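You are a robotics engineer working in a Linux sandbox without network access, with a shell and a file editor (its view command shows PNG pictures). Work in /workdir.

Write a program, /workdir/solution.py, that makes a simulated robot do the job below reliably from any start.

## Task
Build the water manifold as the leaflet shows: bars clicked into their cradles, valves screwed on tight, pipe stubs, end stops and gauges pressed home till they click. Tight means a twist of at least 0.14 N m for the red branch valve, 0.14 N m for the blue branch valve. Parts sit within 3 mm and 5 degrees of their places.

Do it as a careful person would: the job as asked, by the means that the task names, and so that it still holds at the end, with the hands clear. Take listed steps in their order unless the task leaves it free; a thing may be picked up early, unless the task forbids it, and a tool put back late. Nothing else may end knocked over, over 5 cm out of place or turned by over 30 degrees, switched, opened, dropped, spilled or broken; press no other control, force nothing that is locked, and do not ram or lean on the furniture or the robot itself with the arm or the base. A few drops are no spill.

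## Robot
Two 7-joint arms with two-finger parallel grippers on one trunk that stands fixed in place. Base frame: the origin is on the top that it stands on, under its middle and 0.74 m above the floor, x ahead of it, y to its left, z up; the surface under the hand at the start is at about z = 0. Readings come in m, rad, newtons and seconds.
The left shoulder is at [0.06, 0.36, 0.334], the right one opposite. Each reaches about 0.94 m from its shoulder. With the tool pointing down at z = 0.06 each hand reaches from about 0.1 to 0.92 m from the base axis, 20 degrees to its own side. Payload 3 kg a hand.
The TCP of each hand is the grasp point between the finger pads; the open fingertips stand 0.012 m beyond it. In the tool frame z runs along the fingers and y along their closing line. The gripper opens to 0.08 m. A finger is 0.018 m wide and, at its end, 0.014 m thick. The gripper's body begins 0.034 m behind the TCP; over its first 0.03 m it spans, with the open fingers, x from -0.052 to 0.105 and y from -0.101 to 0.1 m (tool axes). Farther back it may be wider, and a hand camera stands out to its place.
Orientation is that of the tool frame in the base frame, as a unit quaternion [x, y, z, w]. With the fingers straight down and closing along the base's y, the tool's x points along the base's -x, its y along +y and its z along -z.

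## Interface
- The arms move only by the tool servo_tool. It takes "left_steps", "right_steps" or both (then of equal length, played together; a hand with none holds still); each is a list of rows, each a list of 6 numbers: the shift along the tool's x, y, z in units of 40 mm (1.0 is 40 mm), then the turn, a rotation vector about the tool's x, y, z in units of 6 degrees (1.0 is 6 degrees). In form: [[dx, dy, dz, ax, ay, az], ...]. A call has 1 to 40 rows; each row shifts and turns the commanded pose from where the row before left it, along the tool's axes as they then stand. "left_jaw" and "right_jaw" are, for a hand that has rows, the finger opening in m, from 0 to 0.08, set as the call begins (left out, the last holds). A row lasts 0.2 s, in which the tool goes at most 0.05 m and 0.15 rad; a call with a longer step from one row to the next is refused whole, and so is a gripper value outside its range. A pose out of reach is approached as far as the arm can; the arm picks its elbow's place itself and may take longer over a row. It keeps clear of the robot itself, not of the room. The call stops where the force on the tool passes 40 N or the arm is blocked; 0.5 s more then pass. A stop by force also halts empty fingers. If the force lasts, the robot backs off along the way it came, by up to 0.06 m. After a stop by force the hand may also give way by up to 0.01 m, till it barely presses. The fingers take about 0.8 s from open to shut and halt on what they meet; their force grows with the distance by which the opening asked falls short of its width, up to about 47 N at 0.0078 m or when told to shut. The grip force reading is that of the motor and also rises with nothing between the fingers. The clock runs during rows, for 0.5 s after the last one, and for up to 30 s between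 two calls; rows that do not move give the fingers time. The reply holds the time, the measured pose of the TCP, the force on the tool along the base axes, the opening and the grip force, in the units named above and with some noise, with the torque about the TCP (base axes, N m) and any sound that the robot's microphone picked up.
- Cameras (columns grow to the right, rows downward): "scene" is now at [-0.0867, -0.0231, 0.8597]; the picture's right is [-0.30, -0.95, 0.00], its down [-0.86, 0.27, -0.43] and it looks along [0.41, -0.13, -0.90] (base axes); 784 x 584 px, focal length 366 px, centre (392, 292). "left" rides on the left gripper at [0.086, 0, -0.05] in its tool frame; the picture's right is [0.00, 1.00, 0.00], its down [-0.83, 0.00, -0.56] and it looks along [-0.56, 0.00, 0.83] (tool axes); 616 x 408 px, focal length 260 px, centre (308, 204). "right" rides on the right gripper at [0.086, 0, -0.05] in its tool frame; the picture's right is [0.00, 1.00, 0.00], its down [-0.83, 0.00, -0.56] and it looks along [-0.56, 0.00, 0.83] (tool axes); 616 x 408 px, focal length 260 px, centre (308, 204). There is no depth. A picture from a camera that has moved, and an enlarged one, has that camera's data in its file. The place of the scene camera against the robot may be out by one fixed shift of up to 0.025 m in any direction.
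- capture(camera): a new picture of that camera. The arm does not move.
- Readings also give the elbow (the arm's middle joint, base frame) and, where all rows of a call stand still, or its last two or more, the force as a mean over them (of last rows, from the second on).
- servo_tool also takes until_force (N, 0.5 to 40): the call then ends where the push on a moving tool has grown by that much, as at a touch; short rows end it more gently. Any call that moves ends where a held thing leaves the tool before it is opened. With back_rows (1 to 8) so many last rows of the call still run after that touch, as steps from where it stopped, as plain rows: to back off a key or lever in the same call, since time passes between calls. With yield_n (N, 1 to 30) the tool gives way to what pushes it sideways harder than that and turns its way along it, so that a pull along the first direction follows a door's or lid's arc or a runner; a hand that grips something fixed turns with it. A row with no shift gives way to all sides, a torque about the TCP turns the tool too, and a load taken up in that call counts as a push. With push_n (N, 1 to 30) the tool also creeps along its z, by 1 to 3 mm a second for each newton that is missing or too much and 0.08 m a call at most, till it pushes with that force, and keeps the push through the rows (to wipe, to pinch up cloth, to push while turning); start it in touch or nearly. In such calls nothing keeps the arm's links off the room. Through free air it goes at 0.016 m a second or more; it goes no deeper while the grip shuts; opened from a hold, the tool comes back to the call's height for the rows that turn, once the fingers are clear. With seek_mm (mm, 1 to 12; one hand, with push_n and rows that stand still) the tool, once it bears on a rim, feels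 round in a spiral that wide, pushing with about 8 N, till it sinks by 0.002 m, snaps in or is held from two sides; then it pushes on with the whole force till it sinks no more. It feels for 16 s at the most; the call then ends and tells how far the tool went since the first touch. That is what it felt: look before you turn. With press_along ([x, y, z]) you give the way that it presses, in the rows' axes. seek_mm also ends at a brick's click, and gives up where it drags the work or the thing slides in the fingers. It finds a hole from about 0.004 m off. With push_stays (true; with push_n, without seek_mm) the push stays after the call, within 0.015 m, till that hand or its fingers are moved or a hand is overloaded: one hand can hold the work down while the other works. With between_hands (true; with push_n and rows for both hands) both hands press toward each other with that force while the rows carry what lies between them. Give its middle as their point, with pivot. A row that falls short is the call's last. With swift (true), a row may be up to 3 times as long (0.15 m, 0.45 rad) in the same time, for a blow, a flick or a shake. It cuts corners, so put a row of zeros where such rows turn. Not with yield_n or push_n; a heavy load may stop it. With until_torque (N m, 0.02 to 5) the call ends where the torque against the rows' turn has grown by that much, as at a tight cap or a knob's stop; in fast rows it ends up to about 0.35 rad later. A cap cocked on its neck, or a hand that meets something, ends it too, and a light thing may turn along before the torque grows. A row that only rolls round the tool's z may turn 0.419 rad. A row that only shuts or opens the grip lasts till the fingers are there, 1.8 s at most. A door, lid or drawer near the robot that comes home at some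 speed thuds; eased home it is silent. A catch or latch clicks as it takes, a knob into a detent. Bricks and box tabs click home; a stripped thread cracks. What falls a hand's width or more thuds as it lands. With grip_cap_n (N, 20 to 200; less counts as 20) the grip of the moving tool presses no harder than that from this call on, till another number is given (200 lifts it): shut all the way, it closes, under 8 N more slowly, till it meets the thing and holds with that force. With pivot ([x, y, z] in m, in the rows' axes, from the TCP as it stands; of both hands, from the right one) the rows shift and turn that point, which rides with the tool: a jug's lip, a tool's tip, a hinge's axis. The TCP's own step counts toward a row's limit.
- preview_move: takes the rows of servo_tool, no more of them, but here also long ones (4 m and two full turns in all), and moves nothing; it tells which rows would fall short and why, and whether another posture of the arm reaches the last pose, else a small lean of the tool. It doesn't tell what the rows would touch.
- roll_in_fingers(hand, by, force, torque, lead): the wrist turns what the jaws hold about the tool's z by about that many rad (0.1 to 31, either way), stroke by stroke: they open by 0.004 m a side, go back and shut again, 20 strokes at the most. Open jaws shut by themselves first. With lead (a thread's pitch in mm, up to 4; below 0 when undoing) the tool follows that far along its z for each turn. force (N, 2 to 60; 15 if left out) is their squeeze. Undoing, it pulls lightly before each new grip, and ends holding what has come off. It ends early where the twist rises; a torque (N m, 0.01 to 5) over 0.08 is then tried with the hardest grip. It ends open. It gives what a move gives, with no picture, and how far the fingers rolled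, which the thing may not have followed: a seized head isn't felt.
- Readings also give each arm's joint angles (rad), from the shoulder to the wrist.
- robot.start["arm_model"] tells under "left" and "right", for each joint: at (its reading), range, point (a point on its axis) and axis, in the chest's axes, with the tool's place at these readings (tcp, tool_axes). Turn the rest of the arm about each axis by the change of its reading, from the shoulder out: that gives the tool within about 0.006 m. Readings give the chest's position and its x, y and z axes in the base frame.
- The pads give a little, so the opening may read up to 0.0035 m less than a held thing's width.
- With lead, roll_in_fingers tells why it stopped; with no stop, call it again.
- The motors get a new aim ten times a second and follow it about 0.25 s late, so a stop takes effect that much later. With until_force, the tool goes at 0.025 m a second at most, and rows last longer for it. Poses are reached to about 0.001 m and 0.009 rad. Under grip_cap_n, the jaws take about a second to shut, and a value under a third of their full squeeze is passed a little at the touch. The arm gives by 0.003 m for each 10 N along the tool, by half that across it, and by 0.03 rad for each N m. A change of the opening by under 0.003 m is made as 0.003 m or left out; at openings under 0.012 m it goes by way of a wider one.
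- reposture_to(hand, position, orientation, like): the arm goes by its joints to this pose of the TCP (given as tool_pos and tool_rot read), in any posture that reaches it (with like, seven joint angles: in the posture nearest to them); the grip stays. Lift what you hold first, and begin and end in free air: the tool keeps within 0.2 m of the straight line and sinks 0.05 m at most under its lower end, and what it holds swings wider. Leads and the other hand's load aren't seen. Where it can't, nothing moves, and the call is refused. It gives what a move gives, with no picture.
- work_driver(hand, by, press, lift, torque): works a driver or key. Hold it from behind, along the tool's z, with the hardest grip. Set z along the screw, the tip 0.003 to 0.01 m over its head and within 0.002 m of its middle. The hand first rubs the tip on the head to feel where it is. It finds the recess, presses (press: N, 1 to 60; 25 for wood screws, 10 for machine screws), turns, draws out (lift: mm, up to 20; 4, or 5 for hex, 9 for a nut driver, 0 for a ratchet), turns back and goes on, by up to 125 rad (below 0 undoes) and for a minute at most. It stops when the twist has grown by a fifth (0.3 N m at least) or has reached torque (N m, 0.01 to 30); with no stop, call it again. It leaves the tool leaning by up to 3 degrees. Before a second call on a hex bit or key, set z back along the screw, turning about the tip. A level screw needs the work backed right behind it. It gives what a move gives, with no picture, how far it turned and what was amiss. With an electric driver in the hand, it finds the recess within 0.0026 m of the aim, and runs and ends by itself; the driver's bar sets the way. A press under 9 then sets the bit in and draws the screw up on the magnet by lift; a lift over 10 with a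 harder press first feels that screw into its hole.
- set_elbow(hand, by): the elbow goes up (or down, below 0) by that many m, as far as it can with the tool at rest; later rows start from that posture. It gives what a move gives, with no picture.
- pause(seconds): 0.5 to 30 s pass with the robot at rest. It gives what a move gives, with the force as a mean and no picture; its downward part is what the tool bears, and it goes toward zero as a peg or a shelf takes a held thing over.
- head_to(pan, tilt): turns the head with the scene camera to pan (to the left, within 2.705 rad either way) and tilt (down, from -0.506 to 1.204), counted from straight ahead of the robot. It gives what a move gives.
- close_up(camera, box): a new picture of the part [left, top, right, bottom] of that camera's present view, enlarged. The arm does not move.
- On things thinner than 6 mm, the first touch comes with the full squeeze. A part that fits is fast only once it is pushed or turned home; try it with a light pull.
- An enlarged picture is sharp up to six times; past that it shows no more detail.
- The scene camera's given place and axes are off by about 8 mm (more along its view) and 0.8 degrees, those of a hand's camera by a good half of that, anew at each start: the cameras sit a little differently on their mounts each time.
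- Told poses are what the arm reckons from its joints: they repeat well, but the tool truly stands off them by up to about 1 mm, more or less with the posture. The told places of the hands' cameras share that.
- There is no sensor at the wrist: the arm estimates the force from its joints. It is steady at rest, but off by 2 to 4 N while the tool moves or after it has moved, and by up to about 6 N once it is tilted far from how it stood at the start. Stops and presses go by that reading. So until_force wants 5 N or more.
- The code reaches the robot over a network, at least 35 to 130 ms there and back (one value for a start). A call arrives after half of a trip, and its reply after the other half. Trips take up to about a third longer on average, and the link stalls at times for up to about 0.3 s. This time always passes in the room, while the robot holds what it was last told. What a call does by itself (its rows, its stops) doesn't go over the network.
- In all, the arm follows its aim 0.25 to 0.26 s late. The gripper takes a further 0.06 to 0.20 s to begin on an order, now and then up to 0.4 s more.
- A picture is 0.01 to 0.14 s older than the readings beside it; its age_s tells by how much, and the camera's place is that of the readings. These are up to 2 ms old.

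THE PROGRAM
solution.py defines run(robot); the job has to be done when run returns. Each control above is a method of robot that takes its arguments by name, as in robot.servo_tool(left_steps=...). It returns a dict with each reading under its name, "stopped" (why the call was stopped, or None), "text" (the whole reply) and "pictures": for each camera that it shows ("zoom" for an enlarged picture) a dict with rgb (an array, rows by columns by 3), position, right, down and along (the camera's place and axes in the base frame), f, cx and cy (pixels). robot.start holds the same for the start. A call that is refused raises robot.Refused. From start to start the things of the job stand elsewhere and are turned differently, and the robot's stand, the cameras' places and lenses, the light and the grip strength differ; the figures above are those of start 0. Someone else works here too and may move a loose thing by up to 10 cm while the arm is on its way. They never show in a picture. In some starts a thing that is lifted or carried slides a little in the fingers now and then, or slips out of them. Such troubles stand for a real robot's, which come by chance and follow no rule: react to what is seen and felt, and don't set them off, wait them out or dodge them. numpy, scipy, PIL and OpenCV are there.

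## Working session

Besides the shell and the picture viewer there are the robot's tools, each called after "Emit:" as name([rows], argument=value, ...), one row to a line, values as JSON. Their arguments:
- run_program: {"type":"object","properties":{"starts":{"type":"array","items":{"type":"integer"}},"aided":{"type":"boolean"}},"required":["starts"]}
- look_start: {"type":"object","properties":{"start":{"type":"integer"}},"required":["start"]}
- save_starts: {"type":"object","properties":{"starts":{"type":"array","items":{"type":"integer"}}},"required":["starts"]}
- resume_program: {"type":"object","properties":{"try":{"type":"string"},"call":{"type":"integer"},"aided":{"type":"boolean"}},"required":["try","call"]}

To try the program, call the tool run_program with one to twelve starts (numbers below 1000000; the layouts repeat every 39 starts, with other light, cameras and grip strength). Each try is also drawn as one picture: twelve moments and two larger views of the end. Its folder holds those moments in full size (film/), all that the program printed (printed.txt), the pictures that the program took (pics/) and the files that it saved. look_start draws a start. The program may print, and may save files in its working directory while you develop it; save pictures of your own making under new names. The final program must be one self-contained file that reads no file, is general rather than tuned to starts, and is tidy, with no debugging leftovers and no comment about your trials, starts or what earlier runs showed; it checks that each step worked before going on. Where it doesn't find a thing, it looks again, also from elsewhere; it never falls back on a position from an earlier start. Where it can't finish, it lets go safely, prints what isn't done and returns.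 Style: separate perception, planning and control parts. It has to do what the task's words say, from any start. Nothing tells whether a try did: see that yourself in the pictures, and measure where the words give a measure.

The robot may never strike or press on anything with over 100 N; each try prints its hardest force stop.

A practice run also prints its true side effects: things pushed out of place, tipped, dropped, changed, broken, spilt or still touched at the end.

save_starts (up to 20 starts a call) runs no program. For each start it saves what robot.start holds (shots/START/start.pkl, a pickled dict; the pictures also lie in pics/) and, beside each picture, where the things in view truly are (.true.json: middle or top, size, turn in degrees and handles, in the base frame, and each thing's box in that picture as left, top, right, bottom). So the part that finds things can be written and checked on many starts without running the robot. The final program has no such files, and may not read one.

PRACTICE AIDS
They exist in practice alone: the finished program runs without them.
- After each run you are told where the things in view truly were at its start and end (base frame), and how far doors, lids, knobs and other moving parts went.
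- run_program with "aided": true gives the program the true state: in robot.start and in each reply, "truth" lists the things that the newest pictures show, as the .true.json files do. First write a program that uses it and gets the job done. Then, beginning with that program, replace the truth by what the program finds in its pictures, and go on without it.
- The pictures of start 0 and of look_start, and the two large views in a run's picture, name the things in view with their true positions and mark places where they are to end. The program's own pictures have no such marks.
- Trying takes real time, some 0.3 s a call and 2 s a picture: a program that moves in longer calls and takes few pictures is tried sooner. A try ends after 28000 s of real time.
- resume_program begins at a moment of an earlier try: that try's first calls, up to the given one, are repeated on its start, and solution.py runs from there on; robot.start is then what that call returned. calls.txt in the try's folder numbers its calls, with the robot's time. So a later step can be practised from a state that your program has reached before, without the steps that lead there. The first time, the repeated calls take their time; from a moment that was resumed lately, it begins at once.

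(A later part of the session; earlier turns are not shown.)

```bash
cd /workdir && cat src/70_skills.py
```

```text
# ======================================================================================
# Control: handling the parts
# ======================================================================================

THREAD_TURNS, THREAD_PITCH = 3, 1.5 * MM
TOUCH = 6  # N, a force that is surely more than the reading's error
WEIGHTS = {"bar": 5.5, "valve": 2.0}  # N; the other parts weigh next to nothing
SUNK = {"bar": 12 * MM, "valve": 8.3 * MM}  # a part that is past the rim stands less than this above its place


class Astray(Setback):
    """A part is not where it was put."""

    def __init__(self, part):
        super().__init__(f"the {part} is not where it was put")
        self.part = part


class Fitter:
    """Takes parts, sets them down, puts them on and presses them home."""

    def __init__(self, pilot, planner):
        self.pilot, self.planner = pilot, planner
        self.body, self.scene = pilot.body, pilot.scene
        self.move = self.hold = None  # the move whose part is in a hand, and how it sits there

    # --- Taking and leaving -----------------------------------------------------------

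    def approach(self, move):
        """Goes over a part and looks; gives the tool pose to take it in, or None if things have changed."""
        hand, thing, planned = move.hand, move.thing, move.thing.pose
        self.body.set_jaws(hand, move.grasp.opening)
        self.pilot.go(move.pick)
        views = self.pilot.look(hand)
        self.scene.update(views, thing.middle, 0.1)
        if thing in self.scene.loose and not self.scene.confirm(thing, views):
            self.scene.loose.remove(thing)
        tool = thing.pose @ inverse(planned) @ move.grasp.tool
        distance, angle = gap(tool, move.grasp.tool)
        if thing in self.scene.loose and distance < 8 * MM and angle < 10 * DEG and np.isfinite(
                crowding(self.pilot.room(hand), tool[None], Load(move.grasp.opening), PICK_LIFT, 0.7 * MM)[0]):
            return tool
        return None

    def lower(self, hand, tool, force=9):
        """Brings the tool gently to a pose; gives how far above it a touch stopped it."""
        stopped = self.body.glide(hand, tool, until_force=force)
        if stopped and self.body.tool(hand)[2, 3] - tool[2, 3] > 2 * MM:
            before = self.body.force(hand)[2]
            self.body.stay(hand, 2)
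            if max(before, self.body.force(hand)[2]) < 3:
                stopped = self.body.glide(hand, tool, until_force=force)
        return max(self.body.tool(hand)[2, 3] - tool[2, 3], 0.0) if stopped else 0.0

    def lift(self, hand, height):
        return self.body.glide(hand, raised(self.body.aims[hand], height), step=0.012)

    def take(self, move, tool):
        body, hand = self.body, move.hand
        body.glide(hand, raised(tool, PICK_LIFT), still=1)
        if self.lower(hand, raised(tool, 1 * MM)) > 2 * MM:
            raise Setback(f"something is in the way to the {move.thing}")
        body.settle(hand, tool)
        off = (inverse(body.tool(hand)) @ tool)[:3, 3] * (1 - EY)
        body.stay(hand, jaw=0.0)
        if abs(body.width(hand) + 1 * MM - move.grasp.width) > 4.5 * MM:
            body.stay(hand, jaw=move.grasp.opening)
            raise Setback(f"the fingers missed the {move.thing}")
        self.scene.loose.remove(move.thing)
        self.move, self.hold = move, shift(*off) @ move.grasp.hold
        if move.way != "slide":
            self.lift(hand, PICK_LIFT)
        self.check_grip()
        if move.way != "slide" and move.thing.kind == "bar":
            self.study_hold()

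    def check_grip(self):
        if self.body.width(self.move.hand) < self.move.grasp.width - 9 * MM:
            raise Setback(f"the {self.move.thing} slipped out of the fingers")

    def held(self):
        return Thing(self.move.thing.kind, self.move.thing.colour, self.body.tool(self.move.hand) @ self.hold)

    def bring(self, station):
        self.pilot.go(station, Load(self.body.width(station.hand), self.move.thing, self.hold))
        self.check_grip()

    def study_hold(self):
        """Sees how the part sits in the fingers; gives the views."""
        hand = self.move.hand
        views = self.pilot.look(hand, close=True)
        self.check_grip()
        part = self.held()
        if fit_in_hand(part, self.body.tool(hand), self.body.width(hand), views, self.scene.things) > 0.2:
            self.hold = inverse(self.body.tool(hand)) @ part.pose
        return views

    def release(self, lift):
        """Opens the fingers and raises the hand; gives the pose that the part was left in."""
        move, pose = self.move, self.held().pose
        self.body.stay(move.hand, jaw=move.grasp.opening)
        self.move = None
        self.lift(move.hand, lift)
        return pose

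    def set_down(self, station, target):
        """Leaves the held part in a pose on the bench."""
        move, hand = self.move, self.move.hand
        self.bring(station)
        self.scene.update(self.study_hold(), target[:3, 3], 0.1, [self.held()])
        floor = carry(target, move.thing.shape.corners)[:, 2].min()
        for tool in [*between(station.tool, target @ inverse(self.hold), 3)[::-1], station.tool]:
            tool = raised(tool, floor - 0.5 * MM - carry(tool @ self.hold, move.thing.shape.corners)[:, 2].min())
            fall = 1 * MM - carry(tool, Load(move.grasp.opening).shape.corners)[:, 2].min()
            if fall <= 0:
                break
        tool = raised(tool, max(fall, 0))
        self.body.glide(hand, raised(tool, station.lift), still=1)
        zero = self.body.force(hand)
        short = self.lower(hand, tool)
        self.check_grip()
        if short > 10 * MM and not (move.thing.racked and self.seek(hand, tool) < 10 * MM):
            raise Setback(f"something is where the {move.thing} was to go")
        self.bear(hand, zero, 1)
        self.leave(station.lift)

    def leave(self, lift):
        """Lets go of a part on the bench, and looks how it came to rest."""
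        thing, hand = self.move.thing, self.move.hand
        thing.pose = self.release(lift)
        thing.pose = at_rest(thing.kind, thing.pose, BOARD_TOP * self.scene.on_board(thing))
        self.scene.loose.append(thing)
        if not self.scene.confirm(thing, self.pilot.look(hand)):
            self.scene.loose.remove(thing)
            self.pilot.look_over(thing.middle)

    def slide(self, move):
        stopped = self.body.glide(move.hand, raised(move.target @ inverse(self.hold), 0.5 * MM), step=0.008, turn=0.05,
                                  until_force=20)
        self.leave(move.drop.lift)
        if stopped:
            raise Setback(f"the {move.thing} would not slide")

    # --- Putting on -------------------------------------------------------------------

    def aim(self, place):
        """Looks at the held part and at what it goes on; gives the tool pose that has the part home."""
        views, nominal = self.study_hold(), place.base.part if place.base else self.scene.board
        base = Thing(nominal.kind, nominal.colour, nominal.pose)
        turn = 0.0 if base.kind in ROUND else 0.1 if base.kind == "valve" else 0.004
        others = without(self.scene.things, nominal) + [self.held()]
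        if fit(base, views, others, frame(p=base.middle), (1.5 * MM, 1.5 * MM, 0, 0, 0, turn)) < 0.15:
            base.pose = nominal.pose
            score, _, shown = agreement(base, views, others)
            if place.base and self.body.pops and score < -0.3 and shown > 0.2:
                raise Astray(nominal)
        moved = base.pose @ inverse(nominal.pose) if base.kind != "valve" else frame(p=base.pose[:3, 3] - nominal.pose[:3, 3])
        return moved @ self.move.target @ inverse(self.hold)

    def seek(self, hand, home):
        """Feels round for the hole; gives how far above home the tool then is."""
        tool = self.body.tool(hand)
        self.body.stay(hand, 3, push_n=10, seek_mm=5, press_along=(-tool[2, :3]).tolist())
        return self.body.tool(hand)[2, 3] - home[2, 3]

    def feel_down(self, hand, zero, floor, least):
        """Lowers the tool till it bears on something or is this far over a floor; gives how far over it is.

        It gives way sideways, and takes shorter steps near the floor.
        """
        body = self.body
        for _ in range(20):
            excess, height = body.force(hand) - zero, body.tool(hand)[2, 3] - floor
            sideways = GIVE[:2] * excess[:2] * (np.linalg.norm(excess[:2]) > 4)
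            if height < least or excess[2] > TOUCH or body.nudge(hand, (*sideways, -3 * MM if height > 5 * MM else -1.2 * MM)):
                break
        return body.tool(hand)[2, 3] - floor

    def put_on(self, place, aside):
        """Lowers the held part into its place, shifted along its x.

        Gives the force reading of no touch, the tool's height when the part is home, and toward which
        side along its x the part first bore on something.
        """
        body, hand, depth = self.body, self.move.hand, DEPTHS[place.part.kind]
        along = place.part.pose[:3, 0]
        for height in (18 * MM, 5 * MM):
            home = shift(*aside * along) @ self.aim(place)
            if gap(home, self.move.drop.tool)[1] > 20 * DEG:
                raise Setback(f"the {place.part} has turned in the fingers")
            body.glide(hand, raised(home, depth + height), step=0.008, still=2, until_force=12)
        body.settle(hand, raised(home, depth + 5 * MM))
        body.nudge(hand, -2 * MM * EZ)
        zero, level = body.force(hand), body.moment(hand)
        self.feel_down(hand, zero, home[2, 3], 8 * MM)
        side = np.sign(np.cross(EZ, body.moment(hand) - level) @ along)
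        if self.feel_down(hand, zero, home[2, 3], -3 * MM) > SUNK.get(place.part.kind, 10 * MM):
            self.seek(hand, home)
        self.check_grip()
        return zero, home[2, 3], side

    def bear(self, hand, zero, wanted, clicks=np.inf):
        """Makes the hand press down with a force, giving way sideways, unless so many clicks are in before."""
        for _ in range(5):
            excess = self.body.force(hand) - zero - wanted * EZ
            settled = abs(excess[2]) < 2 and np.linalg.norm(excess[:2]) < 4
            if settled or self.body.clicks >= clicks or self.body.nudge(hand, GIVE * excess):
                break

    def press(self, hand, zero, clicks, most=34):
        """Presses down harder and harder till so many clicks are in, and tells whether they are."""
        for wanted in np.linspace(12, most - zero[2], 6):
            self.bear(hand, zero, wanted, clicks)
        return self.body.clicks >= clicks

    def seat(self, place, zero, floor):
        """Tells whether the held part has gone in, and presses it on; a bar would spring out again if clicked in the hand."""
        hand, kind = self.move.hand, place.part.kind
        if self.body.tool(hand)[2, 3] > floor + (3.5 * MM if kind == "bar" else SUNK.get(kind, 10 * MM)):
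            return False
        if kind != "bar":
            self.press(hand, zero, place.clicks)
        return True

    def mount(self, place):
        """Puts the held part on and lets go. A bar that lands on a cradle's end is tried again farther along."""
        body, hand, kind, lift = self.body, self.move.hand, place.part.kind, self.move.drop.lift
        place.clicks, away = body.clicks + (kind != "valve"), 0.0
        self.bring(self.move.drop)
        for aside in np.array([0, 2.5, -2.5, 5, -5] if kind == "bar" else [0, 0, 0]) * MM:
            zero, floor, side = self.put_on(place, away * aside)
            if self.seat(place, zero, floor):
                self.bear(hand, zero, WEIGHTS.get(kind, 0) + 4)
                self.scene.mounted.append(place.part)
                self.release(lift)
                return
            away = away or -side
            self.lift(hand, floor + DEPTHS[kind] + 15 * MM - body.aims[hand][2, 3])
        raise Setback(f"the {place.part} does not go in")

    def press_home(self, part, clicks):
        """Presses on a mounted part with the shut fingers till so many clicks are in."""
        body, station = self.body, self.planner.pressing_station(part)
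        if station is None:
            raise OutOfReach(f"no hand gets over the {part}")
        hand = station.hand
        self.go(station, 0.0)
        self.lower(hand, raised(station.tool, 12 * MM))
        body.nudge(hand, -2 * MM * EZ)
        zero = body.force(hand)
        there = self.feel_down(hand, zero, station.tool[2, 3], -6 * MM) > -5 * MM
        if there and not self.press(hand, zero, clicks, 37):
            body.nudge(hand, -3 * MM * EZ)
        self.lift(hand, station.hover[2, 3] - body.aims[hand][2, 3])
        if not there:
            raise Astray(part)

    def go(self, station, opening):
        """Takes an empty hand to a station, which is shunned from then on if that fails."""
        self.planner.shunned.append(station)
        self.body.set_jaws(station.hand, opening)
        self.pilot.go(station)
        self.planner.shunned.pop()


class Screwer:
    """Screws a valve down, stroke by stroke, by the flats of its neck.

    A tight valve forces the jaws apart as they turn on. That is felt, and it keeps the twist within bounds.
    The thread has whole turns, so the lever ends up the way it stood when the thread was started.
    """
    HEIGHT, OPENING = VALVE_TOP + 4 * MM, 36 * MM
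    SQUEEZE, LEAN = 28, 1.5 * MM  # N in the grip; how far the hand is pushed down against the arm's give
    FLATS, LEG = 60 * DEG, 20 * DEG
    RISE = 5 * MM  # lifts a valve off its thread, not off its stud

    def __init__(self, fitter, place):
        self.fitter, self.body, self.place, self.valve = fitter, fitter.body, place, place.part
        found = fitter.planner.turning_station(carry(self.valve.pose, self.HEIGHT * EZ), self.OPENING)
        if found is None:
            raise OutOfReach(f"no hand has room to turn the {self.valve}")
        self.station, self.back, self.on = found
        self.hand, self.angle = self.station.hand, 0.0

    def roll(self, angle, offset=None):
        self.angle += angle
        return self.body.roll(self.hand, angle, offset)

    def study(self):
        """The valve on its stud as the hand above sees it from two sides, and how well that fits."""
        views, rated, valve = [], [], self.valve
        for angle in (min(self.back + np.pi, self.on), self.back):
            self.roll(angle - self.angle)
            views += self.fitter.pilot.look(self.hand, close=True)[1:]
        others = without(self.fitter.scene.things, valve)
        for yaw in ALL_ROUND[::2]:
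            seen = Thing(valve.kind, valve.colour, valve.pose @ shift(z=2 * MM) @ spin(EZ, yaw))
            rated.append((agreement(seen, views, others)[0], seen))
        seen = max(rated, key=lambda r: r[0])[1]
        fit(seen, views, others, seen.pose, (1 * MM, 1 * MM, 3 * MM, 0, 0, 0.3))
        return seen, agreement(seen, views, others)[0]

    def come_down(self, seen, angle):
        """Lowers the open jaws round the neck, square to the first pair of flats from a roll angle on."""
        body, hand = self.body, self.hand
        square = heading(body.aims[hand][:3, 0]) - heading(seen.pose[:3, 0])
        self.roll(angle - self.angle + (square + self.angle - angle) % self.FLATS)
        tool = frame(pointing_down(heading(-body.aims[hand][:3, 0])), (*seen.pose[:2, 3], self.station.tool[2, 3]))
        if self.fitter.lower(hand, tool) > 2 * MM:
            raise Setback(f"something is in the way to the {self.valve}")
        body.settle(hand, tool)

    def restart_thread(self, seen, turn):
        """Lifts the valve off the start of its thread, and sets it on again turned clockwise by an angle."""
        body, hand = self.body, self.hand
        self.come_down(seen, min(self.back + max(-turn, 0), self.on - self.FLATS))
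        free = body.tool(hand)[:3, 3]
        body.stay(hand, jaw=0.0, grip_cap_n=self.SQUEEZE)
        body.nudge(hand, (body.tool(hand)[:3, 3] - free) * (1, 1, 0) + self.RISE * EZ)
        self.roll(np.clip(self.angle + turn, self.back, self.on) - self.angle, np.zeros(3))
        body.nudge(hand, -self.RISE * EZ)
        body.stay(hand, jaw=self.OPENING, grip_cap_n=200)
        self.fitter.lift(hand, self.station.lift)

    def stroke(self):
        """Grips the valve and turns it, following it down and sideways; gives the angle, and whether it's tight."""
        body, hand, start, widths, tight = self.body, self.hand, self.angle, [], False
        free, sinks = body.tool(hand)[:3, 3], THREAD_PITCH * self.LEG / (2 * np.pi)
        body.stay(hand, jaw=0.0, grip_cap_n=self.SQUEEZE)
        body.nudge(hand, -self.LEAN * EZ)
        while self.angle + self.LEG <= self.on and not tight:
            widths.append(body.width(hand))
            pulled = (body.tool(hand)[:3, 3] - free) * (1, 1, 0)
            free = free + pulled
            if self.roll(self.LEG, pulled - sinks * EZ):
                break
            tight = body.width(hand) > min(widths) + 0.5 * MM
        body.stay(hand, jaw=self.OPENING, grip_cap_n=200)
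        body.nudge(hand, (self.LEAN + len(widths) * sinks) * EZ)
        return self.angle - start, tight

    def screw(self):
        """Sets the lever the way the leaflet shows it, and turns the valve down its thread and tight."""
        place, turned, tight = self.place, 0.0, False
        self.fitter.go(self.station, self.OPENING)
        for tries_left in (3, 2, 1, 0):
            seen, score = self.study()
            if score < 0.15 and not place.turns:
                raise Astray(self.valve)
            turn = wrap(heading(seen.pose[:3, 0]) - heading(self.valve.pose[:3, 0]))
            if place.turns or abs(turn) < 3 * DEG or not tries_left:
                break
            self.restart_thread(seen, turn)
        self.come_down(seen, self.back)
        while turned < 2 * np.pi * (THREAD_TURNS + 1) and not tight:
            self.roll(-((self.angle - self.back) // self.FLATS) * self.FLATS)
            angle, tight = self.stroke()
            turned += angle
        self.fitter.lift(self.hand, self.station.lift)
        place.turns += turned / (2 * np.pi)
        place.tight = tight and place.turns > THREAD_TURNS - 0.5
```

```bash
cd /workdir && cat src/48_plan.py
```

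```text
# ======================================================================================
# Planning: the leaflet's steps, and the moves that take a part to its place
# ======================================================================================

# How far each part's lower end lies under the rim of what it goes on, when it is home.
DEPTHS = {"bar": 15.5 * MM, "valve": STUD_TOP - BAR_TOP, "short stub": 20 * MM, "long stub": 20 * MM,
          "end stop": 19.5 * MM, "gauge": 19.5 * MM}
PICK_LIFT = 0.07
# Where a bar may be pressed, the best first: on a stud or between two.
BAR_SPOTS = [(x * MM, y * MM, BAR_TOP if x % 80 else STUD_TOP) for x, y in
             ((0, 0), (40, 8), (40, -8), (-40, 8), (-40, -8), (80, 0), (-80, 0))]


@dataclass(eq=False)
class Place:
    """Where a part belongs, on which other place, and how far that step has got."""
    part: Thing
    base: "Place" = None
    clicks: int = 0  # the count of clicks at which the part is home
    turns: float = 0.0  # how far it has been screwed
    tight: bool = False
    done: bool = False

    @property
    def bar(self):
        return self.base.bar if self.base else self.part

    @property
    def goals(self):
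        """The poses that are as good as the part's own."""
        turns = {"bar": (0, np.pi), "valve": (0,)}.get(self.part.kind, ALL_ROUND)
        return self.part.pose @ spin(EZ, np.array(turns))


def leaflet_steps(board):
    """The places in the leaflet's order; the long stubs go at opposite ends of the two rows."""
    places = []

    def add(kind, colour, pose, base):
        places.append(Place(Thing(kind, colour, pose), base))
        return places[-1]
    for colour, x in reversed(ROWS.items()):
        bar = add("bar", colour, board.pose @ shift(x, 0, CRADLE_FLOOR) @ spin(EZ, np.pi / 2), None)
        for k in (-1, 0, 1):
            valve = add("valve", colour, bar.part.pose @ shift(k * STUD_PITCH, 0, BAR_TOP) @ spin(EZ, np.pi / 2), bar)
            kind = "long stub" if k == (1 if colour == RED else -1) else "short stub"
            stub = add(kind, colour, valve.part.pose @ shift(z=VALVE_TOP - DEPTHS[kind]), valve)
            cap = ("gauge", WHITE) if kind == "long stub" else ("end stop", BRASS)
            add(*cap, stub.part.pose @ shift(z=LENGTHS[kind] - DEPTHS[cap[0]]), stub)
    return sorted(places, key=lambda p: list(DEPTHS).index(p.part.kind))


@dataclass
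class Move:
    """One hand takes a thing and leaves it in a new pose; `way` is "mount", "carry" or "slide"."""
    thing: Thing
    grasp: Grasp
    pick: Station
    drop: Station
    way: str

    def __post_init__(self):
        self.hand = self.pick.hand
        self.target = self.drop.tool @ self.grasp.hold
        self.cost = self.grasp.cost + self.pick.cost + self.drop.cost


def lean_of(tools):
    return np.arccos(np.clip(-tools[..., 2, 2], -1, 1))


def unreadiness(pose):
    """How many quarter turns it takes to stand a thing up."""
    return int(pose[2, 2] < 0.8) + int(pose[2, 2] < -0.8)


def difference(thing, a, b):
    """How unlike two poses of a thing are; 1 stands for about 8 cm or 80 degrees."""
    angle = np.arccos(np.clip(a[:3, 2] @ b[:3, 2], -1, 1)) if thing.kind in ROUND else gap(a, b)[1]
    return 12 * np.linalg.norm(carry(a, thing.shape.middle) - carry(b, thing.shape.middle)) + 0.7 * angle


def varied(moves, count=3):
    """The best few of some moves that differ in where or how they leave a thing, and don't leave it as it is."""
    found = []
    for move in sorted(moves, key=lambda m: m.cost):
        if len(found) < count and difference(move.thing, move.target, move.thing.pose) > 0.5 and all(
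                difference(move.thing, move.target, m.target) > 1 for m in found):
            found.append(move)
    return found


def rested(thing, grasp, righted):
    """The tool pose that sets a thing down on the origin, turned toward upright or as it was; None if none does."""
    thing = Thing(thing.kind, thing.colour, grasp.tool @ grasp.hold)
    if not righted:
        turn = turn_onto(thing.pose[:3, :3] @ at_rest(thing.kind, thing.pose, 0)[2, :3], EZ)
    elif thing.axis[2] < -0.8:
        turn = spin(grasp.tool[:3, 1], -80 * DEG * np.sign(grasp.tool[2, 0]))
    else:
        turn = turn_onto(thing.axis, EZ)
    closing = (turn @ grasp.tool)[:3, 1]
    if abs(closing[2]) > 0.1:
        if righted:
            return None
        turn = turn_onto(closing, closing * (1 - EZ)) @ turn  # the thing rolls into its rest by itself
    turn = spin(EZ, -heading((turn @ grasp.tool)[:3, 1])) @ turn
    tool, bottom = turn @ grasp.tool, carry(turn, thing.points)[:, 2].min()
    fall = max(bottom + TIP_GAP - carry(tool, Load(grasp.opening).shape.corners)[:, 2].min(), 0)
    stands = thing.kind != "end stop" and not unreadiness(turn @ thing.pose)
    if fall > (1 if stands else 6) * MM or lean_of(tool) > 70 * DEG:
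        return None
    return shift(*-carry(turn, thing.middle)[:2], fall - bottom) @ tool


class Workspace:
    """What one hand can do with one thing among the others."""

    def __init__(self, planner, hand, thing, others):
        self.planner, self.hand, self.thing, self.others = planner, hand, thing, others
        self.room = planner.room(hand, others)

    def picks(self):
        """The grasps that the hand can get to, with their stations, the best first."""
        room, found = self.planner.room(self.hand, self.others + [self.thing]), []
        for opening, group in itertools.groupby(sorted(grasps(self.thing), key=lambda g: g.width), lambda g: g.opening):
            group = list(group)
            found += zip(group, self.planner.stations(room, [g.tool for g in group], opening, PICK_LIFT))
        return sorted((p for p in found if p[1]), key=lambda p: p[0].cost + p[1].cost)

    def moves(self, options, lift, way):
        """Moves for a list of options, each a grasp, its station, the tool pose to end in, and a cost."""
        found = []
        for opening in {option[0].opening for option in options}:
            group = [option for option in options if option[0].opening == opening]
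            drops = self.planner.stations(self.room, [option[2] for option in group], opening, lift)
            for (grasp, pick, _, cost), drop in zip(group, drops):
                if drop:
                    drop.cost += cost
                    found.append(Move(self.thing, grasp, pick, drop, way))
        return found

    def mountings(self, place, most_lean):
        picks = [(grasp, pick) for grasp, pick in self.picks if grasp.lifts]
        if self.thing.kind in ROUND:  # of the grasps that hold it alike, the best will do
            holds = [tuple(grasp.hold[:3, 2:].round(3).ravel()) for grasp, _ in picks]
            picks = [picks[k] for k, hold in enumerate(holds) if holds.index(hold) == k]
        options = [(grasp, pick, tool, 5 * lean_of(tool)) for grasp, pick in picks for tool in place.goals @ inverse(grasp.hold)
                   if lean_of(tool) < most_lean and abs(tool[2, 1]) < 0.1]
        batches = (self.moves(options[k:k + 72], DEPTHS[self.thing.kind] + 0.03, "mount") for k in range(0, 288, 72))
        return sorted(next(filter(None, batches), []), key=lambda m: m.cost)[:2]

    def spots(self, fitters, count=8):
        """Open places in easy reach of this arm and of one that goes on from there, with their costs."""
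        def stretch(arm):
            return ((np.linalg.norm(grid - arm.foot[:2], axis=1) - 0.45) / 0.2) ** 2
        scene = self.planner.scene
        grid = np.stack(np.meshgrid(*(np.arange(a, b, 0.02) for a, b in zip(*scene.bench))), -1).reshape(-1, 2)
        grid = grid[within(grid, scene.bench, 0.09) & (grid[:, 0] > 0.17)]
        free = KDTree(self.room.points[:, :2]).query(grid)[0]
        cost = 4 * np.exp(-(free - 0.04) / 0.04) + np.linalg.norm(grid - self.thing.middle[:2], axis=1)
        cost += stretch(self.room.arm) + np.min([stretch(arm) for arm in fitters or [self.room.arm]], axis=0)
        cost[free < 0.04] = np.inf
        found = []
        while len(found) < count and np.isfinite(cost.min()):
            found.append((np.r_[grid[cost.argmin()], 0], cost.min()))
            cost[np.linalg.norm(grid - found[-1][0][:2], axis=1) < 0.09] = np.inf
        if self.thing.kind == "bar" and fitters:
            found += [(carry(scene.board.pose, (0, y, BOARD_TOP)), 2.0) for y in (0, 0.04, -0.04)]
        return found

    def set_downs(self, righted, fitters):
        rests = [(grasp, pick, rested(self.thing, grasp, righted)) for grasp, pick in self.picks if grasp.lifts]
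        rests = [(*r, 15 * max(lean_of(r[2]) - 56 * DEG, 0)) for r in rests if r[2] is not None]
        options, spots = [], self.spots(fitters) if rests else []
        for grasp, pick, rest, steep in sorted(rests, key=lambda r: r[0].cost + r[1].cost + r[3])[:4]:
            points = Load(grasp.opening, self.thing, grasp.hold).points
            for (spot, cost), yaw in itertools.product(spots, ALL_ROUND[::2]):
                tool = shift(*spot) @ spin(EZ, yaw) @ rest
                placed = carry(tool, points)
                free = self.room.nearest(placed[placed[:, 2] > spot[2] * 2.2], 0.06).min()
                if free > 0.012 and within(placed, self.room.bench, 0.04).all():
                    options.append((grasp, pick, tool, steep + cost + 2 * np.exp(-(free - 0.012) / 0.015)))
        return varied(self.moves(options, 0.05, "carry"))

    def slides(self):
        """Moves that pull the thing along the bench into the open."""
        options, arm = [], self.room.arm
        for grasp, pick in self.picks[:2]:
            load = Load(grasp.width, self.thing, grasp.hold)
            steps = np.array([(d * flat(a), turn) for d in (0.05, 0.1, 0.16) for a in ALL_ROUND[::2]
                              for turn in (0, 0.5, -0.5)], dtype=object)
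            offsets, turns = np.stack(steps[:, 0]), steps[:, 1].astype(float)
            q, ok = np.tile(pick.low, (len(steps), 1)), np.ones(len(steps), bool)
            least = min(self.room.nearest(self.thing.points).min() - 1 * MM, 6 * MM)
            for share in np.linspace(0, 1, 13)[1:]:
                tools = frame(p=share * offsets) @ spin(EZ, share * turns, grasp.tool[:3, 3]) @ grasp.tool
                q, reached = arm.follow(q, tools)
                points = carry(tools, load.points)
                free = self.room.nearest(points).min(1)
                ok &= reached & (arm.margin(q) > 0.02) & (self.room.link_clearance(q, load) > 0) & (free > least)
                ok &= (self.room.hand_clearance(tools, load)[0] > 2 * MM) & within(points, self.room.bench, 0.02).all(1)
            options += [(grasp, pick, tool, 4 * np.exp(-room / 0.015)) for tool, room in zip(tools[ok], free[ok])]
        return varied(self.moves(options, 0.05, "slide"), 4)

    def passable(self, move):
        """Whether the thing can be taken from the one station to the other."""
        load = Load(move.grasp.width, move.thing, move.grasp.hold)
        return move.way == "slide" or Router(self.room, load, move.pick.posture, move.drop.posture).route() is not None


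class Planner:
    """Chooses the next move from what is known of the room."""

    def __init__(self, arms, scene, posture_of):
        self.arms, self.scene, self.posture_of = arms, scene, posture_of
        self.shunned = []  # stations that did not work out

    def room(self, hand, things):
        return Room(self.arms[hand], things, self.arms[other(hand)].balls(PARKS), self.scene.bench)

    def stations(self, room, tools, opening, lift):
        """Stations for some tool poses; those near ones that did not work out cost more, and in the end drop out."""
        def marked(station):
            gaps = [gap(station.tool, bad.tool) for bad in self.shunned if bad.hand == station.hand]
            failures = sum(distance < 0.03 and angle < 0.5 for distance, angle in gaps)
            return replace(station, cost=station.cost + 3 * failures) if failures < 4 else None
        found = stations(room, np.array(tools).reshape(-1, 4, 4), Load(opening), lift, self.posture_of(room.arm.hand))
        return [station and marked(station) for station in found]

    def over(self, point, others, opening, tilt=np.eye(4)):
        """For each hand, its stations all round a point: straight down at it, or tilted from there."""
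        tools = frame(pointing_down(ALL_ROUND), point) @ tilt
        return {hand: list(filter(None, self.stations(self.room(hand, others), tools, opening, 0.05))) for hand in HANDS}

    def pressing_station(self, part):
        """A station where the tips of the shut fingers bear on a mounted part; None if there is none."""
        spots, best = BAR_SPOTS if part.kind == "bar" else [part.shape.corners[:, 2].max() * EZ], None
        for spot, lean in itertools.product(spots, np.array([0, 20, 40, 50]) * DEG):
            extra = 50 * abs(spot[0]) + 3 * lean
            if best is None or extra < best.cost:
                on_tips = spin(EY, lean) @ shift(9 * MM * (lean > 0), 0, -12 * MM)
                found = self.over(carry(part.pose, spot), without(self.scene.things, part), 0.0, on_tips)
                best = cheapest([best] + [replace(s, cost=s.cost + extra) for s in itertools.chain(*found.values())])
        return best

    def free_roll(self, station, opening):
        """How far a hand can roll back and on at a station, by its last joint alone."""
        room, load = self.room(station.hand, self.scene.things), Load(opening)
        arm, rolls = room.arm, np.arange(-60, 61) * 5 * DEG
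        q = station.low + np.outer(rolls, np.eye(7)[6] * (arm.axes[6] @ arm.tool[:3, 2]))
        clear = (q[:, 6] > arm.low[6] + 0.15) & (q[:, 6] < arm.high[6] - 0.15)
        clear[clear] = room.link_clearance(q[clear], load) > 0
        clear[clear] = np.isfinite(crowding(room, station.tool @ spin(EZ, rolls[clear]), load, station.lift))
        back, on = (np.argmin(np.r_[side, False]) for side in (clear[59::-1], clear[61:]))
        return rolls[60 - back], rolls[60 + on]

    def turning_station(self, point, opening):
        """A station over a point where a hand has room to roll, with that room; None if there is none."""
        options = [(station, *self.free_roll(station, opening)) for found in self.over(point, self.scene.things, opening).values()
                   for station in sorted(found, key=lambda s: s.cost)[:9:2]]
        return min((o for o in options if o[2] - o[1] > 79 * DEG), key=lambda o: o[0].cost + 10 / (o[2] - o[1]), default=None)

    def fitters(self, place, others):
        """The arms that can work at a place."""
        point = carry(place.part.pose, TOP_GRIPS[place.part.kind][0] * EZ)
        found = [self.over(point, others, 0.04, spin(EY, lean * DEG)) for lean in (0, 30)]
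        return [self.arms[hand] for hand in HANDS if max(len(f[hand]) for f in found) > 3]

    def plan(self, thing, place, others, spare, patience=None):
        """The first move of a thing's way to its place, with up to `spare` moves that only shift it.

        Without a place, the thing is just put out of the way.
        """
        spaces = {hand: Workspace(self, hand, thing, others) for hand in HANDS}
        patience = patience or itertools.repeat(True, 24)

        def leads_on(move, left):
            rest = at_rest(thing.kind, move.target, max(carry(move.target, thing.shape.corners)[:, 2].min(), 0))
            return next(patience, False) and self.plan(Thing(thing.kind, thing.colour, rest), place, others, left, patience)

        def first(moves_of, left=None):
            for move in sorted((m for space in spaces.values() for m in moves_of(space)), key=lambda m: m.cost):
                if spaces[move.hand].passable(move) and (left is None or not place or leads_on(move, left)):
                    return move
            return None
        heavy = thing.kind in ("bar", "valve")
        move = place and first(lambda space: space.mountings(place, (31 if heavy else 63) * DEG))
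        if move or (standing(thing) and not spare):
            return move
        fitters = self.fitters(place, others) if place else []
        if not standing(thing) and thing.kind not in LENGTHS:
            move = first(lambda space: space.set_downs(True, fitters), spare)
        if not move and place and thing.kind == "bar":
            move = first(lambda space: space.mountings(place, 63 * DEG))
        if not move and spare:
            move = first(lambda space: space.set_downs(False, fitters), spare - 1) or first(Workspace.slides, spare - 1)
        return move

    def next_move(self, place):
        """A move for the handiest part of the right kind, else one that clears a neighbour away."""
        parts = [t for t in self.scene.loose if (t.kind, t.colour) == (place.part.kind, place.part.colour)]
        parts.sort(key=lambda t: (not self.scene.on_board(t), unreadiness(t.pose), np.linalg.norm(t.middle - place.part.middle)))
        neighbours = [t for t in self.scene.loose if t.kind != "rack" and not t.racked and t not in parts and any(
            np.linalg.norm(t.middle - part.middle) < 0.06 + part.shape.radius + t.shape.radius for part in parts)]
        strays = list(filter(self.scene.on_board, parts))
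        tries = [(t, place, spare) for group in (strays, parts[len(strays):]) for spare in (0, 1, 2) for t in group]
        tries += [(t, None, 1) for t in parts + neighbours]
        moves = (self.plan(thing, goal, without(self.scene.things, thing), spare) for thing, goal, spare in tries)
        return next(filter(None, moves), None)

    def hemmed_in(self, places):
        """The loose parts by the board that the manifold will keep the hands from, once it has grown."""
        board, order = self.scene.board, list(DEPTHS)
        for thing in [t for t in self.scene.loose if t.kind in ("valve", "end stop", "gauge")]:
            if board.shape.distance(carry(inverse(board.pose), thing.points)).min() < 0.09:
                built = self.scene.fixed + [p.part for p in places if order.index(p.part.kind) <= order.index(thing.kind)]
                if not any(g.cost + s.cost < 8 for hand in HANDS for g, s in Workspace(self, hand, thing, built).picks):
                    yield thing
```

```bash
cd /workdir && cat src/60_body.py src/62_pilot.py
```

```text
# ======================================================================================
# Control: the robot's calls
# ======================================================================================

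GIVE = np.array([0.12, 0.12, 0.3]) * MM  # how far the arm yields for each newton
PLAY = 0.9 * MM  # the arm follows its aim no closer than this


class Setback(Exception):
    """A step did not work out, and the job may go on another way."""


class OutOfReach(Setback):
    """The arm can't do what was planned; nothing has been touched."""


class Body:
    """Moves the arms and keeps their newest readings."""
    ROW_UNITS = np.repeat([40 * MM, 6 * DEG], 3)

    def __init__(self, robot):
        self.robot, self.reading, self.reply = robot, dict(robot.start), {}
        self.snaps = self.pops = 0  # how many things have been heard to click home, and to pop out
        self.arms = {hand: Arm(robot.start, hand) for hand in HANDS}
        self.aims = {hand: self.tool(hand) for hand in HANDS}  # the commanded poses, from which servo rows count

    def call(self, name, **arguments):
        self.reply = getattr(self.robot, name)(**arguments)
        self.reading.update(self.reply)
        heard = str(self.reply.get("heard", ""))
        self.snaps, self.pops = self.snaps + heard.count("snap"), self.pops + heard.count("pop")
        return self.reply

    @property
    def clicks(self):
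        return self.snaps - self.pops

    def tool(self, hand):
        return frame(Rotation.from_quat(self.reading[hand + "_tool_rot"]).as_matrix(), self.reading[hand + "_tool_pos"])

    def posture(self, hand):
        return np.array(self.reading[hand + "_joint angles"])

    def width(self, hand):
        return self.reading[hand + "_gripper_width"]

    def force(self, hand):
        return np.array(self.reply.get(hand + "_mean force", self.reading[hand + "_force"]))

    def moment(self, hand):
        return np.array(self.reading[hand + "_moment"])

    def balls(self, hand):
        return self.arms[hand].balls(self.posture(hand))

    def rest(self, seconds=0.5):
        self.call("pause", seconds=seconds)

    def note_aim(self, hand, aim):
        """Notes the commanded pose; an arm that was stopped or fell short aims where it is."""
        distance, angle = gap(aim, self.tool(hand))
        self.aims[hand] = self.tool(hand) if self.reply["stopped"] or distance > 20 * MM or angle > 0.1 else aim

    def rows(self, hand, poses, step, turn):
        """Servo rows through a list of poses."""
        rows, here = [], self.aims[hand]
        for goal in poses:
            distance, angle = gap(here, goal)
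            for pose in between(here, goal, int(max(distance / step, angle / turn)) + 1):
                move = inverse(here) @ pose
                rows.append(np.r_[move[:3, 3], rotvec(move[:3, :3])] / self.ROW_UNITS)
                here = pose
        return np.array(rows).tolist()

    def reaches(self, hand, goal):
        """Whether the robot itself deems a straight way to a pose possible."""
        rows = self.rows(hand, [goal], 0.02, 0.3)
        return f"{hand} hand would fall short" not in self.robot.preview_move(**{hand + "_steps": rows})

    def servo(self, hand, rows, jaw=None, **options):
        if jaw is not None:
            options[hand + "_jaw"] = float(jaw)
        self.call("servo_tool", **{hand + "_steps": rows}, **options)
        if "push_n" in options:
            self.note_aim(hand, raised(self.tool(hand), -GIVE[2] * options["push_n"]))
        else:
            self.note_aim(hand, functools.reduce(np.matmul, map(twist, rows * self.ROW_UNITS), self.aims[hand]))
        return self.reply["stopped"]

    def glide(self, hand, *poses, step=0.02, turn=0.1, still=0, **options):
        """Moves the tool on straight lines; tells why it was stopped, if it was."""
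        rows = self.rows(hand, poses, step, turn) + [[0.0] * 6] * still
        for first in range(0, len(rows), 40):
            stopped = self.servo(hand, rows[first:first + 40], **options)
            if stopped:
                return stopped
        return None

    def stay(self, hand, rows=1, **options):
        return self.servo(hand, [[0.0] * 6] * rows, **options)

    def nudge(self, hand, offset):
        """Shifts the commanded pose by an offset in the base frame, and waits for the force to settle."""
        return self.glide(hand, shift(*offset) @ self.aims[hand], step=3 * MM, still=3)

    def settle(self, hand, goal):
        """Brings the free tool to a pose, and takes out what it stands off by more than the arm's play."""
        self.glide(hand, goal, step=5 * MM, still=2)
        off = self.tool(hand)[:3, 3] - goal[:3, 3]
        if np.abs(off).max() > PLAY:
            self.nudge(hand, -off * (np.abs(off) > PLAY))

    def roll(self, hand, angle, offset=None):
        """Rolls the tool about its z: swiftly, or slowly with a small shift (base frame) on the way."""
        n = int(abs(angle) / (0.4 if offset is None else 0.12)) + 1
        along = np.zeros(3) if offset is None else offset @ self.tool(hand)[:3, :3]
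        return self.servo(hand, [[*along / (n * 40 * MM), 0.0, 0.0, angle / (n * 6 * DEG)]] * n)

    def set_jaws(self, hand, opening):
        if abs(self.width(hand) - opening) > 3 * MM:
            self.stay(hand, jaw=opening)

    def swing(self, hand, posture, tool=None, splits=2):
        """Goes by the joints to a posture; where the robot finds no way, by halves, and at last on a straight line."""
        arm = self.arms[hand]
        goal = arm.tool_pose(posture) if tool is None else tool
        try:
            reply = self.call("reposture_to", hand=hand, position=goal[:3, 3].tolist(), like=posture.tolist(),
                              orientation=Rotation.from_matrix(goal[:3, :3]).as_quat().tolist())
        except self.robot.Refused as refusal:
            if splits:
                self.swing(hand, (self.posture(hand) + posture) / 2, None, splits - 1)
                self.swing(hand, posture, tool, splits - 1)
            elif self.glide(hand, goal, still=1) or gap(self.tool(hand), goal)[0] > 5 * MM:
                raise OutOfReach(f"the {hand} arm can't get there") from refusal
        else:
            self.note_aim(hand, goal)
            if reply["stopped"]:
                raise Setback(f"the {hand} arm was stopped: {reply['stopped']}")

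    def travel(self, hand, route, tool=None):
        """Follows a route of postures in legs that are nearly straight for the tool."""
        arm, legs = self.arms[hand], []
        for a, b in zip(route, route[1:]):
            for n in range(1, 9):
                ends = a + np.linspace(0, 1, 2 * n + 1)[:, None] * (b - a)
                places = arm.tool_pose(ends)[:, :3, 3]
                bulge = np.linalg.norm(places[1::2] - (places[:-1:2] + places[2::2]) / 2, axis=1)
                if bulge.max() < 0.04 and np.abs(b - a)[:6].max() / n < 1.3:
                    break
            legs += list(ends[2::2])
        for k, posture in enumerate(legs):
            self.swing(hand, posture, tool if k == len(legs) - 1 else None)

    def picture(self, hand, box=None):
        if box is None:
            return self.robot.capture(camera=hand)["pictures"][hand]
        return self.robot.close_up(camera=hand, box=[float(v) for v in box])["pictures"]["zoom"]

    def fine_picture(self, hand):
        """The whole view at twice its size, put together from four enlarged quarters."""
        h, w = np.array(self.robot.start["pictures"][hand]["rgb"].shape[:2]) / 2
        quarters = [[self.picture(hand, (x, y, x + w, y + h)) for x in (0, w)] for y in (0, h)]
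        return {**quarters[0][0], "rgb": np.vstack([np.hstack([q["rgb"] for q in row]) for row in quarters])}


# ======================================================================================
# Control: getting about and looking round
# ======================================================================================

class Pilot:
    """Takes the hands to places along free ways, one at a time, and looks from there."""

    def __init__(self, body):
        self.body = body
        self.scene = Scene([arm.foot for arm in body.arms.values()])
        self.cameras = {h: Camera(body.reading["pictures"][h], body.tool(h)) for h in HANDS}

    def room(self, hand, other_postures=None):
        arms = self.body.arms
        postures = self.body.posture(other(hand))[None] if other_postures is None else other_postures
        return Room(arms[hand], self.scene.things + self.scene.unseen, arms[other(hand)].balls(postures), self.scene.bench)

    def move(self, hand, posture, tool=None, load=None):
        load = load or Load(self.body.width(hand))
        route = Router(self.room(hand), load, self.body.posture(hand), posture).route()
        if route is None:
            raise OutOfReach(f"the {hand} arm has no free way")
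        self.body.travel(hand, route, tool)

    def park(self, hand, posture=PARKS[0]):
        if np.abs(self.body.posture(hand) - posture).max() > 0.2:
            self.move(hand, posture)

    def make_room(self, station, load):
        """Parks the other arm in the nearest posture that leaves room at a station."""
        def room_left(park):
            free = self.room(station.hand, park[None]).link_clearance(np.array([station.low, station.posture]), load)
            return min(free.min(), 10 * MM)
        idle = other(station.hand)
        self.park(idle, max(sorted(PARKS, key=lambda park: np.abs(park - self.body.posture(idle)).max()), key=room_left))

    def go(self, station, load=None):
        load = load or Load(self.body.width(station.hand))
        self.make_room(station, load)
        self.move(station.hand, station.posture, station.hover, load)
        if station.lift and not self.body.reaches(station.hand, station.tool):
            raise OutOfReach(f"the {station.hand} hand can't get down there")

    def shot(self, hand, picture):
        own = self.body.balls(hand)[:len(ARM_BALLS)]
        return Shot(picture, self.body.tool(hand), self.body.width(hand), np.r_[own, self.body.balls(other(hand))])

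    def reach(self, hand, tools):
        """Takes a hand to the handiest of some tool poses, if it can get to one."""
        load = Load(self.body.width(hand))
        station = cheapest(stations(self.room(hand, PARKS), tools, load, 0.0, self.body.posture(hand)))
        if station is None:
            return False
        try:
            self.go(station)
        except Setback:
            return False
        self.body.rest()
        return True

    def shoot_over(self, hand, places, height=0.45):
        """Pictures straight down from above those of the places that the hand gets to."""
        return [self.shot(hand, self.body.fine_picture(hand)) for x, y in places
                if self.reach(hand, self.cameras[hand].overhead((x, y, height), ALL_ROUND))]

    def seek_board(self):
        """Looks down on the middle of the bench till the board is seen."""
        for hand, x, y in (("left", 0.33, 0.0), ("left", 0.3, 0.2), ("right", 0.3, -0.2), ("right", 0.4, 0.0)):
            camera = self.cameras[hand]
            for shot in self.shoot_over(hand, [(x, y)], 0.5):
                camera.cast = colour_cast([shot.picture])
                board = find_board(camera.view(shot), self.scene.fixed)
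                if board:
                    return board
        raise Setback("the board is nowhere to be seen")

    def sweep(self, hand, offset=(0, 0)):
        """Pictures of one hand's half of the bench."""
        side, y = self.body.arms[hand].side, self.scene.board.middle[1]
        places = [(0.2, y + side * 0.12), (0.42, y + side * 0.12), (0.52, y + side * 0.42), (0.27, y + side * 0.45)]
        return self.shoot_over(hand, np.add(places + [(0.08, side * 0.62)] * int(side * y > -0.15), offset))

    def circle(self, hand):
        """Pictures of the board from all sides."""
        above = self.scene.board.middle + 0.15 * EZ
        return [self.shot(hand, self.body.picture(hand)) for yaw in ALL_ROUND[3::6]
                if self.reach(hand, frame(pointing_down(yaw + np.array([0, -20, 20]) * DEG), above))]

    def survey(self):
        """Finds the board, learns how the cameras sit, and finds all that is on the bench."""
        scene, wide, board_poses = self.scene, [], []
        scene.set_board(self.seek_board())
        for hand, camera in self.cameras.items():
            far, near = self.sweep(hand), self.circle(hand)
            wide += camera.calibrate(far, near, scene.board) if far else []
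            board_poses.append(scene.board.pose)
        scene.board.pose = between(*board_poses, 2)[0]
        leaflet = find_leaflet(wide, scene.board)
        scene.fixed += [leaflet] if leaflet else []
        scene.update(wide)
        scene.unseen = [] if leaflet else scene.unseen[1:]

    def look(self, hand, close=False):
        """What a hand's camera shows now; `close` adds an enlarged view of what is before the fingers."""
        self.body.rest()
        pictures = [self.body.picture(hand)]
        if close:
            h, w = pictures[0]["rgb"].shape[:2]
            pictures.append(self.body.picture(hand, (0.25 * w, 0.35 * h, 0.75 * w, 0.85 * h)))
        return [self.cameras[hand].view(self.shot(hand, picture)) for picture in pictures]

    def views_over(self, place):
        """Views down on a place from one side after the other, by whichever hand gets there."""
        hands = sorted(HANDS, key=lambda h: abs(np.linalg.norm(self.body.arms[h].foot - place) - 0.4))
        offsets = ((0, 0), (0.04, 0.11), (0.04, -0.11), (0.13, 0), (-0.1, 0), (0.2, 0))
        for hand, offset in itertools.product(hands, offsets):
            self.body.set_jaws(hand, 0.08)
            yield from map(self.cameras[hand].view, self.shoot_over(hand, [place[:2] + offset], 0.38))

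    def look_over(self, place):
        """Looks down on the things round a place, and from more sides if a part is missing."""
        source, views = self.views_over(place), []
        for count in (1, 2):
            views += itertools.islice(source, count)
            self.scene.update(views, place, 0.22)
            if not self.scene.missing():
                return
        self.scene.add_strays(views, place, 0.25)

    def look_everywhere(self, offset):
        """Looks the whole bench over for what is missing."""
        for hand in HANDS:
            self.body.set_jaws(hand, 0.08)
        views = [camera.view(shot) for hand, camera in self.cameras.items() for shot in self.sweep(hand, offset)]
        self.scene.update(views)
        self.scene.add_strays(views)
```

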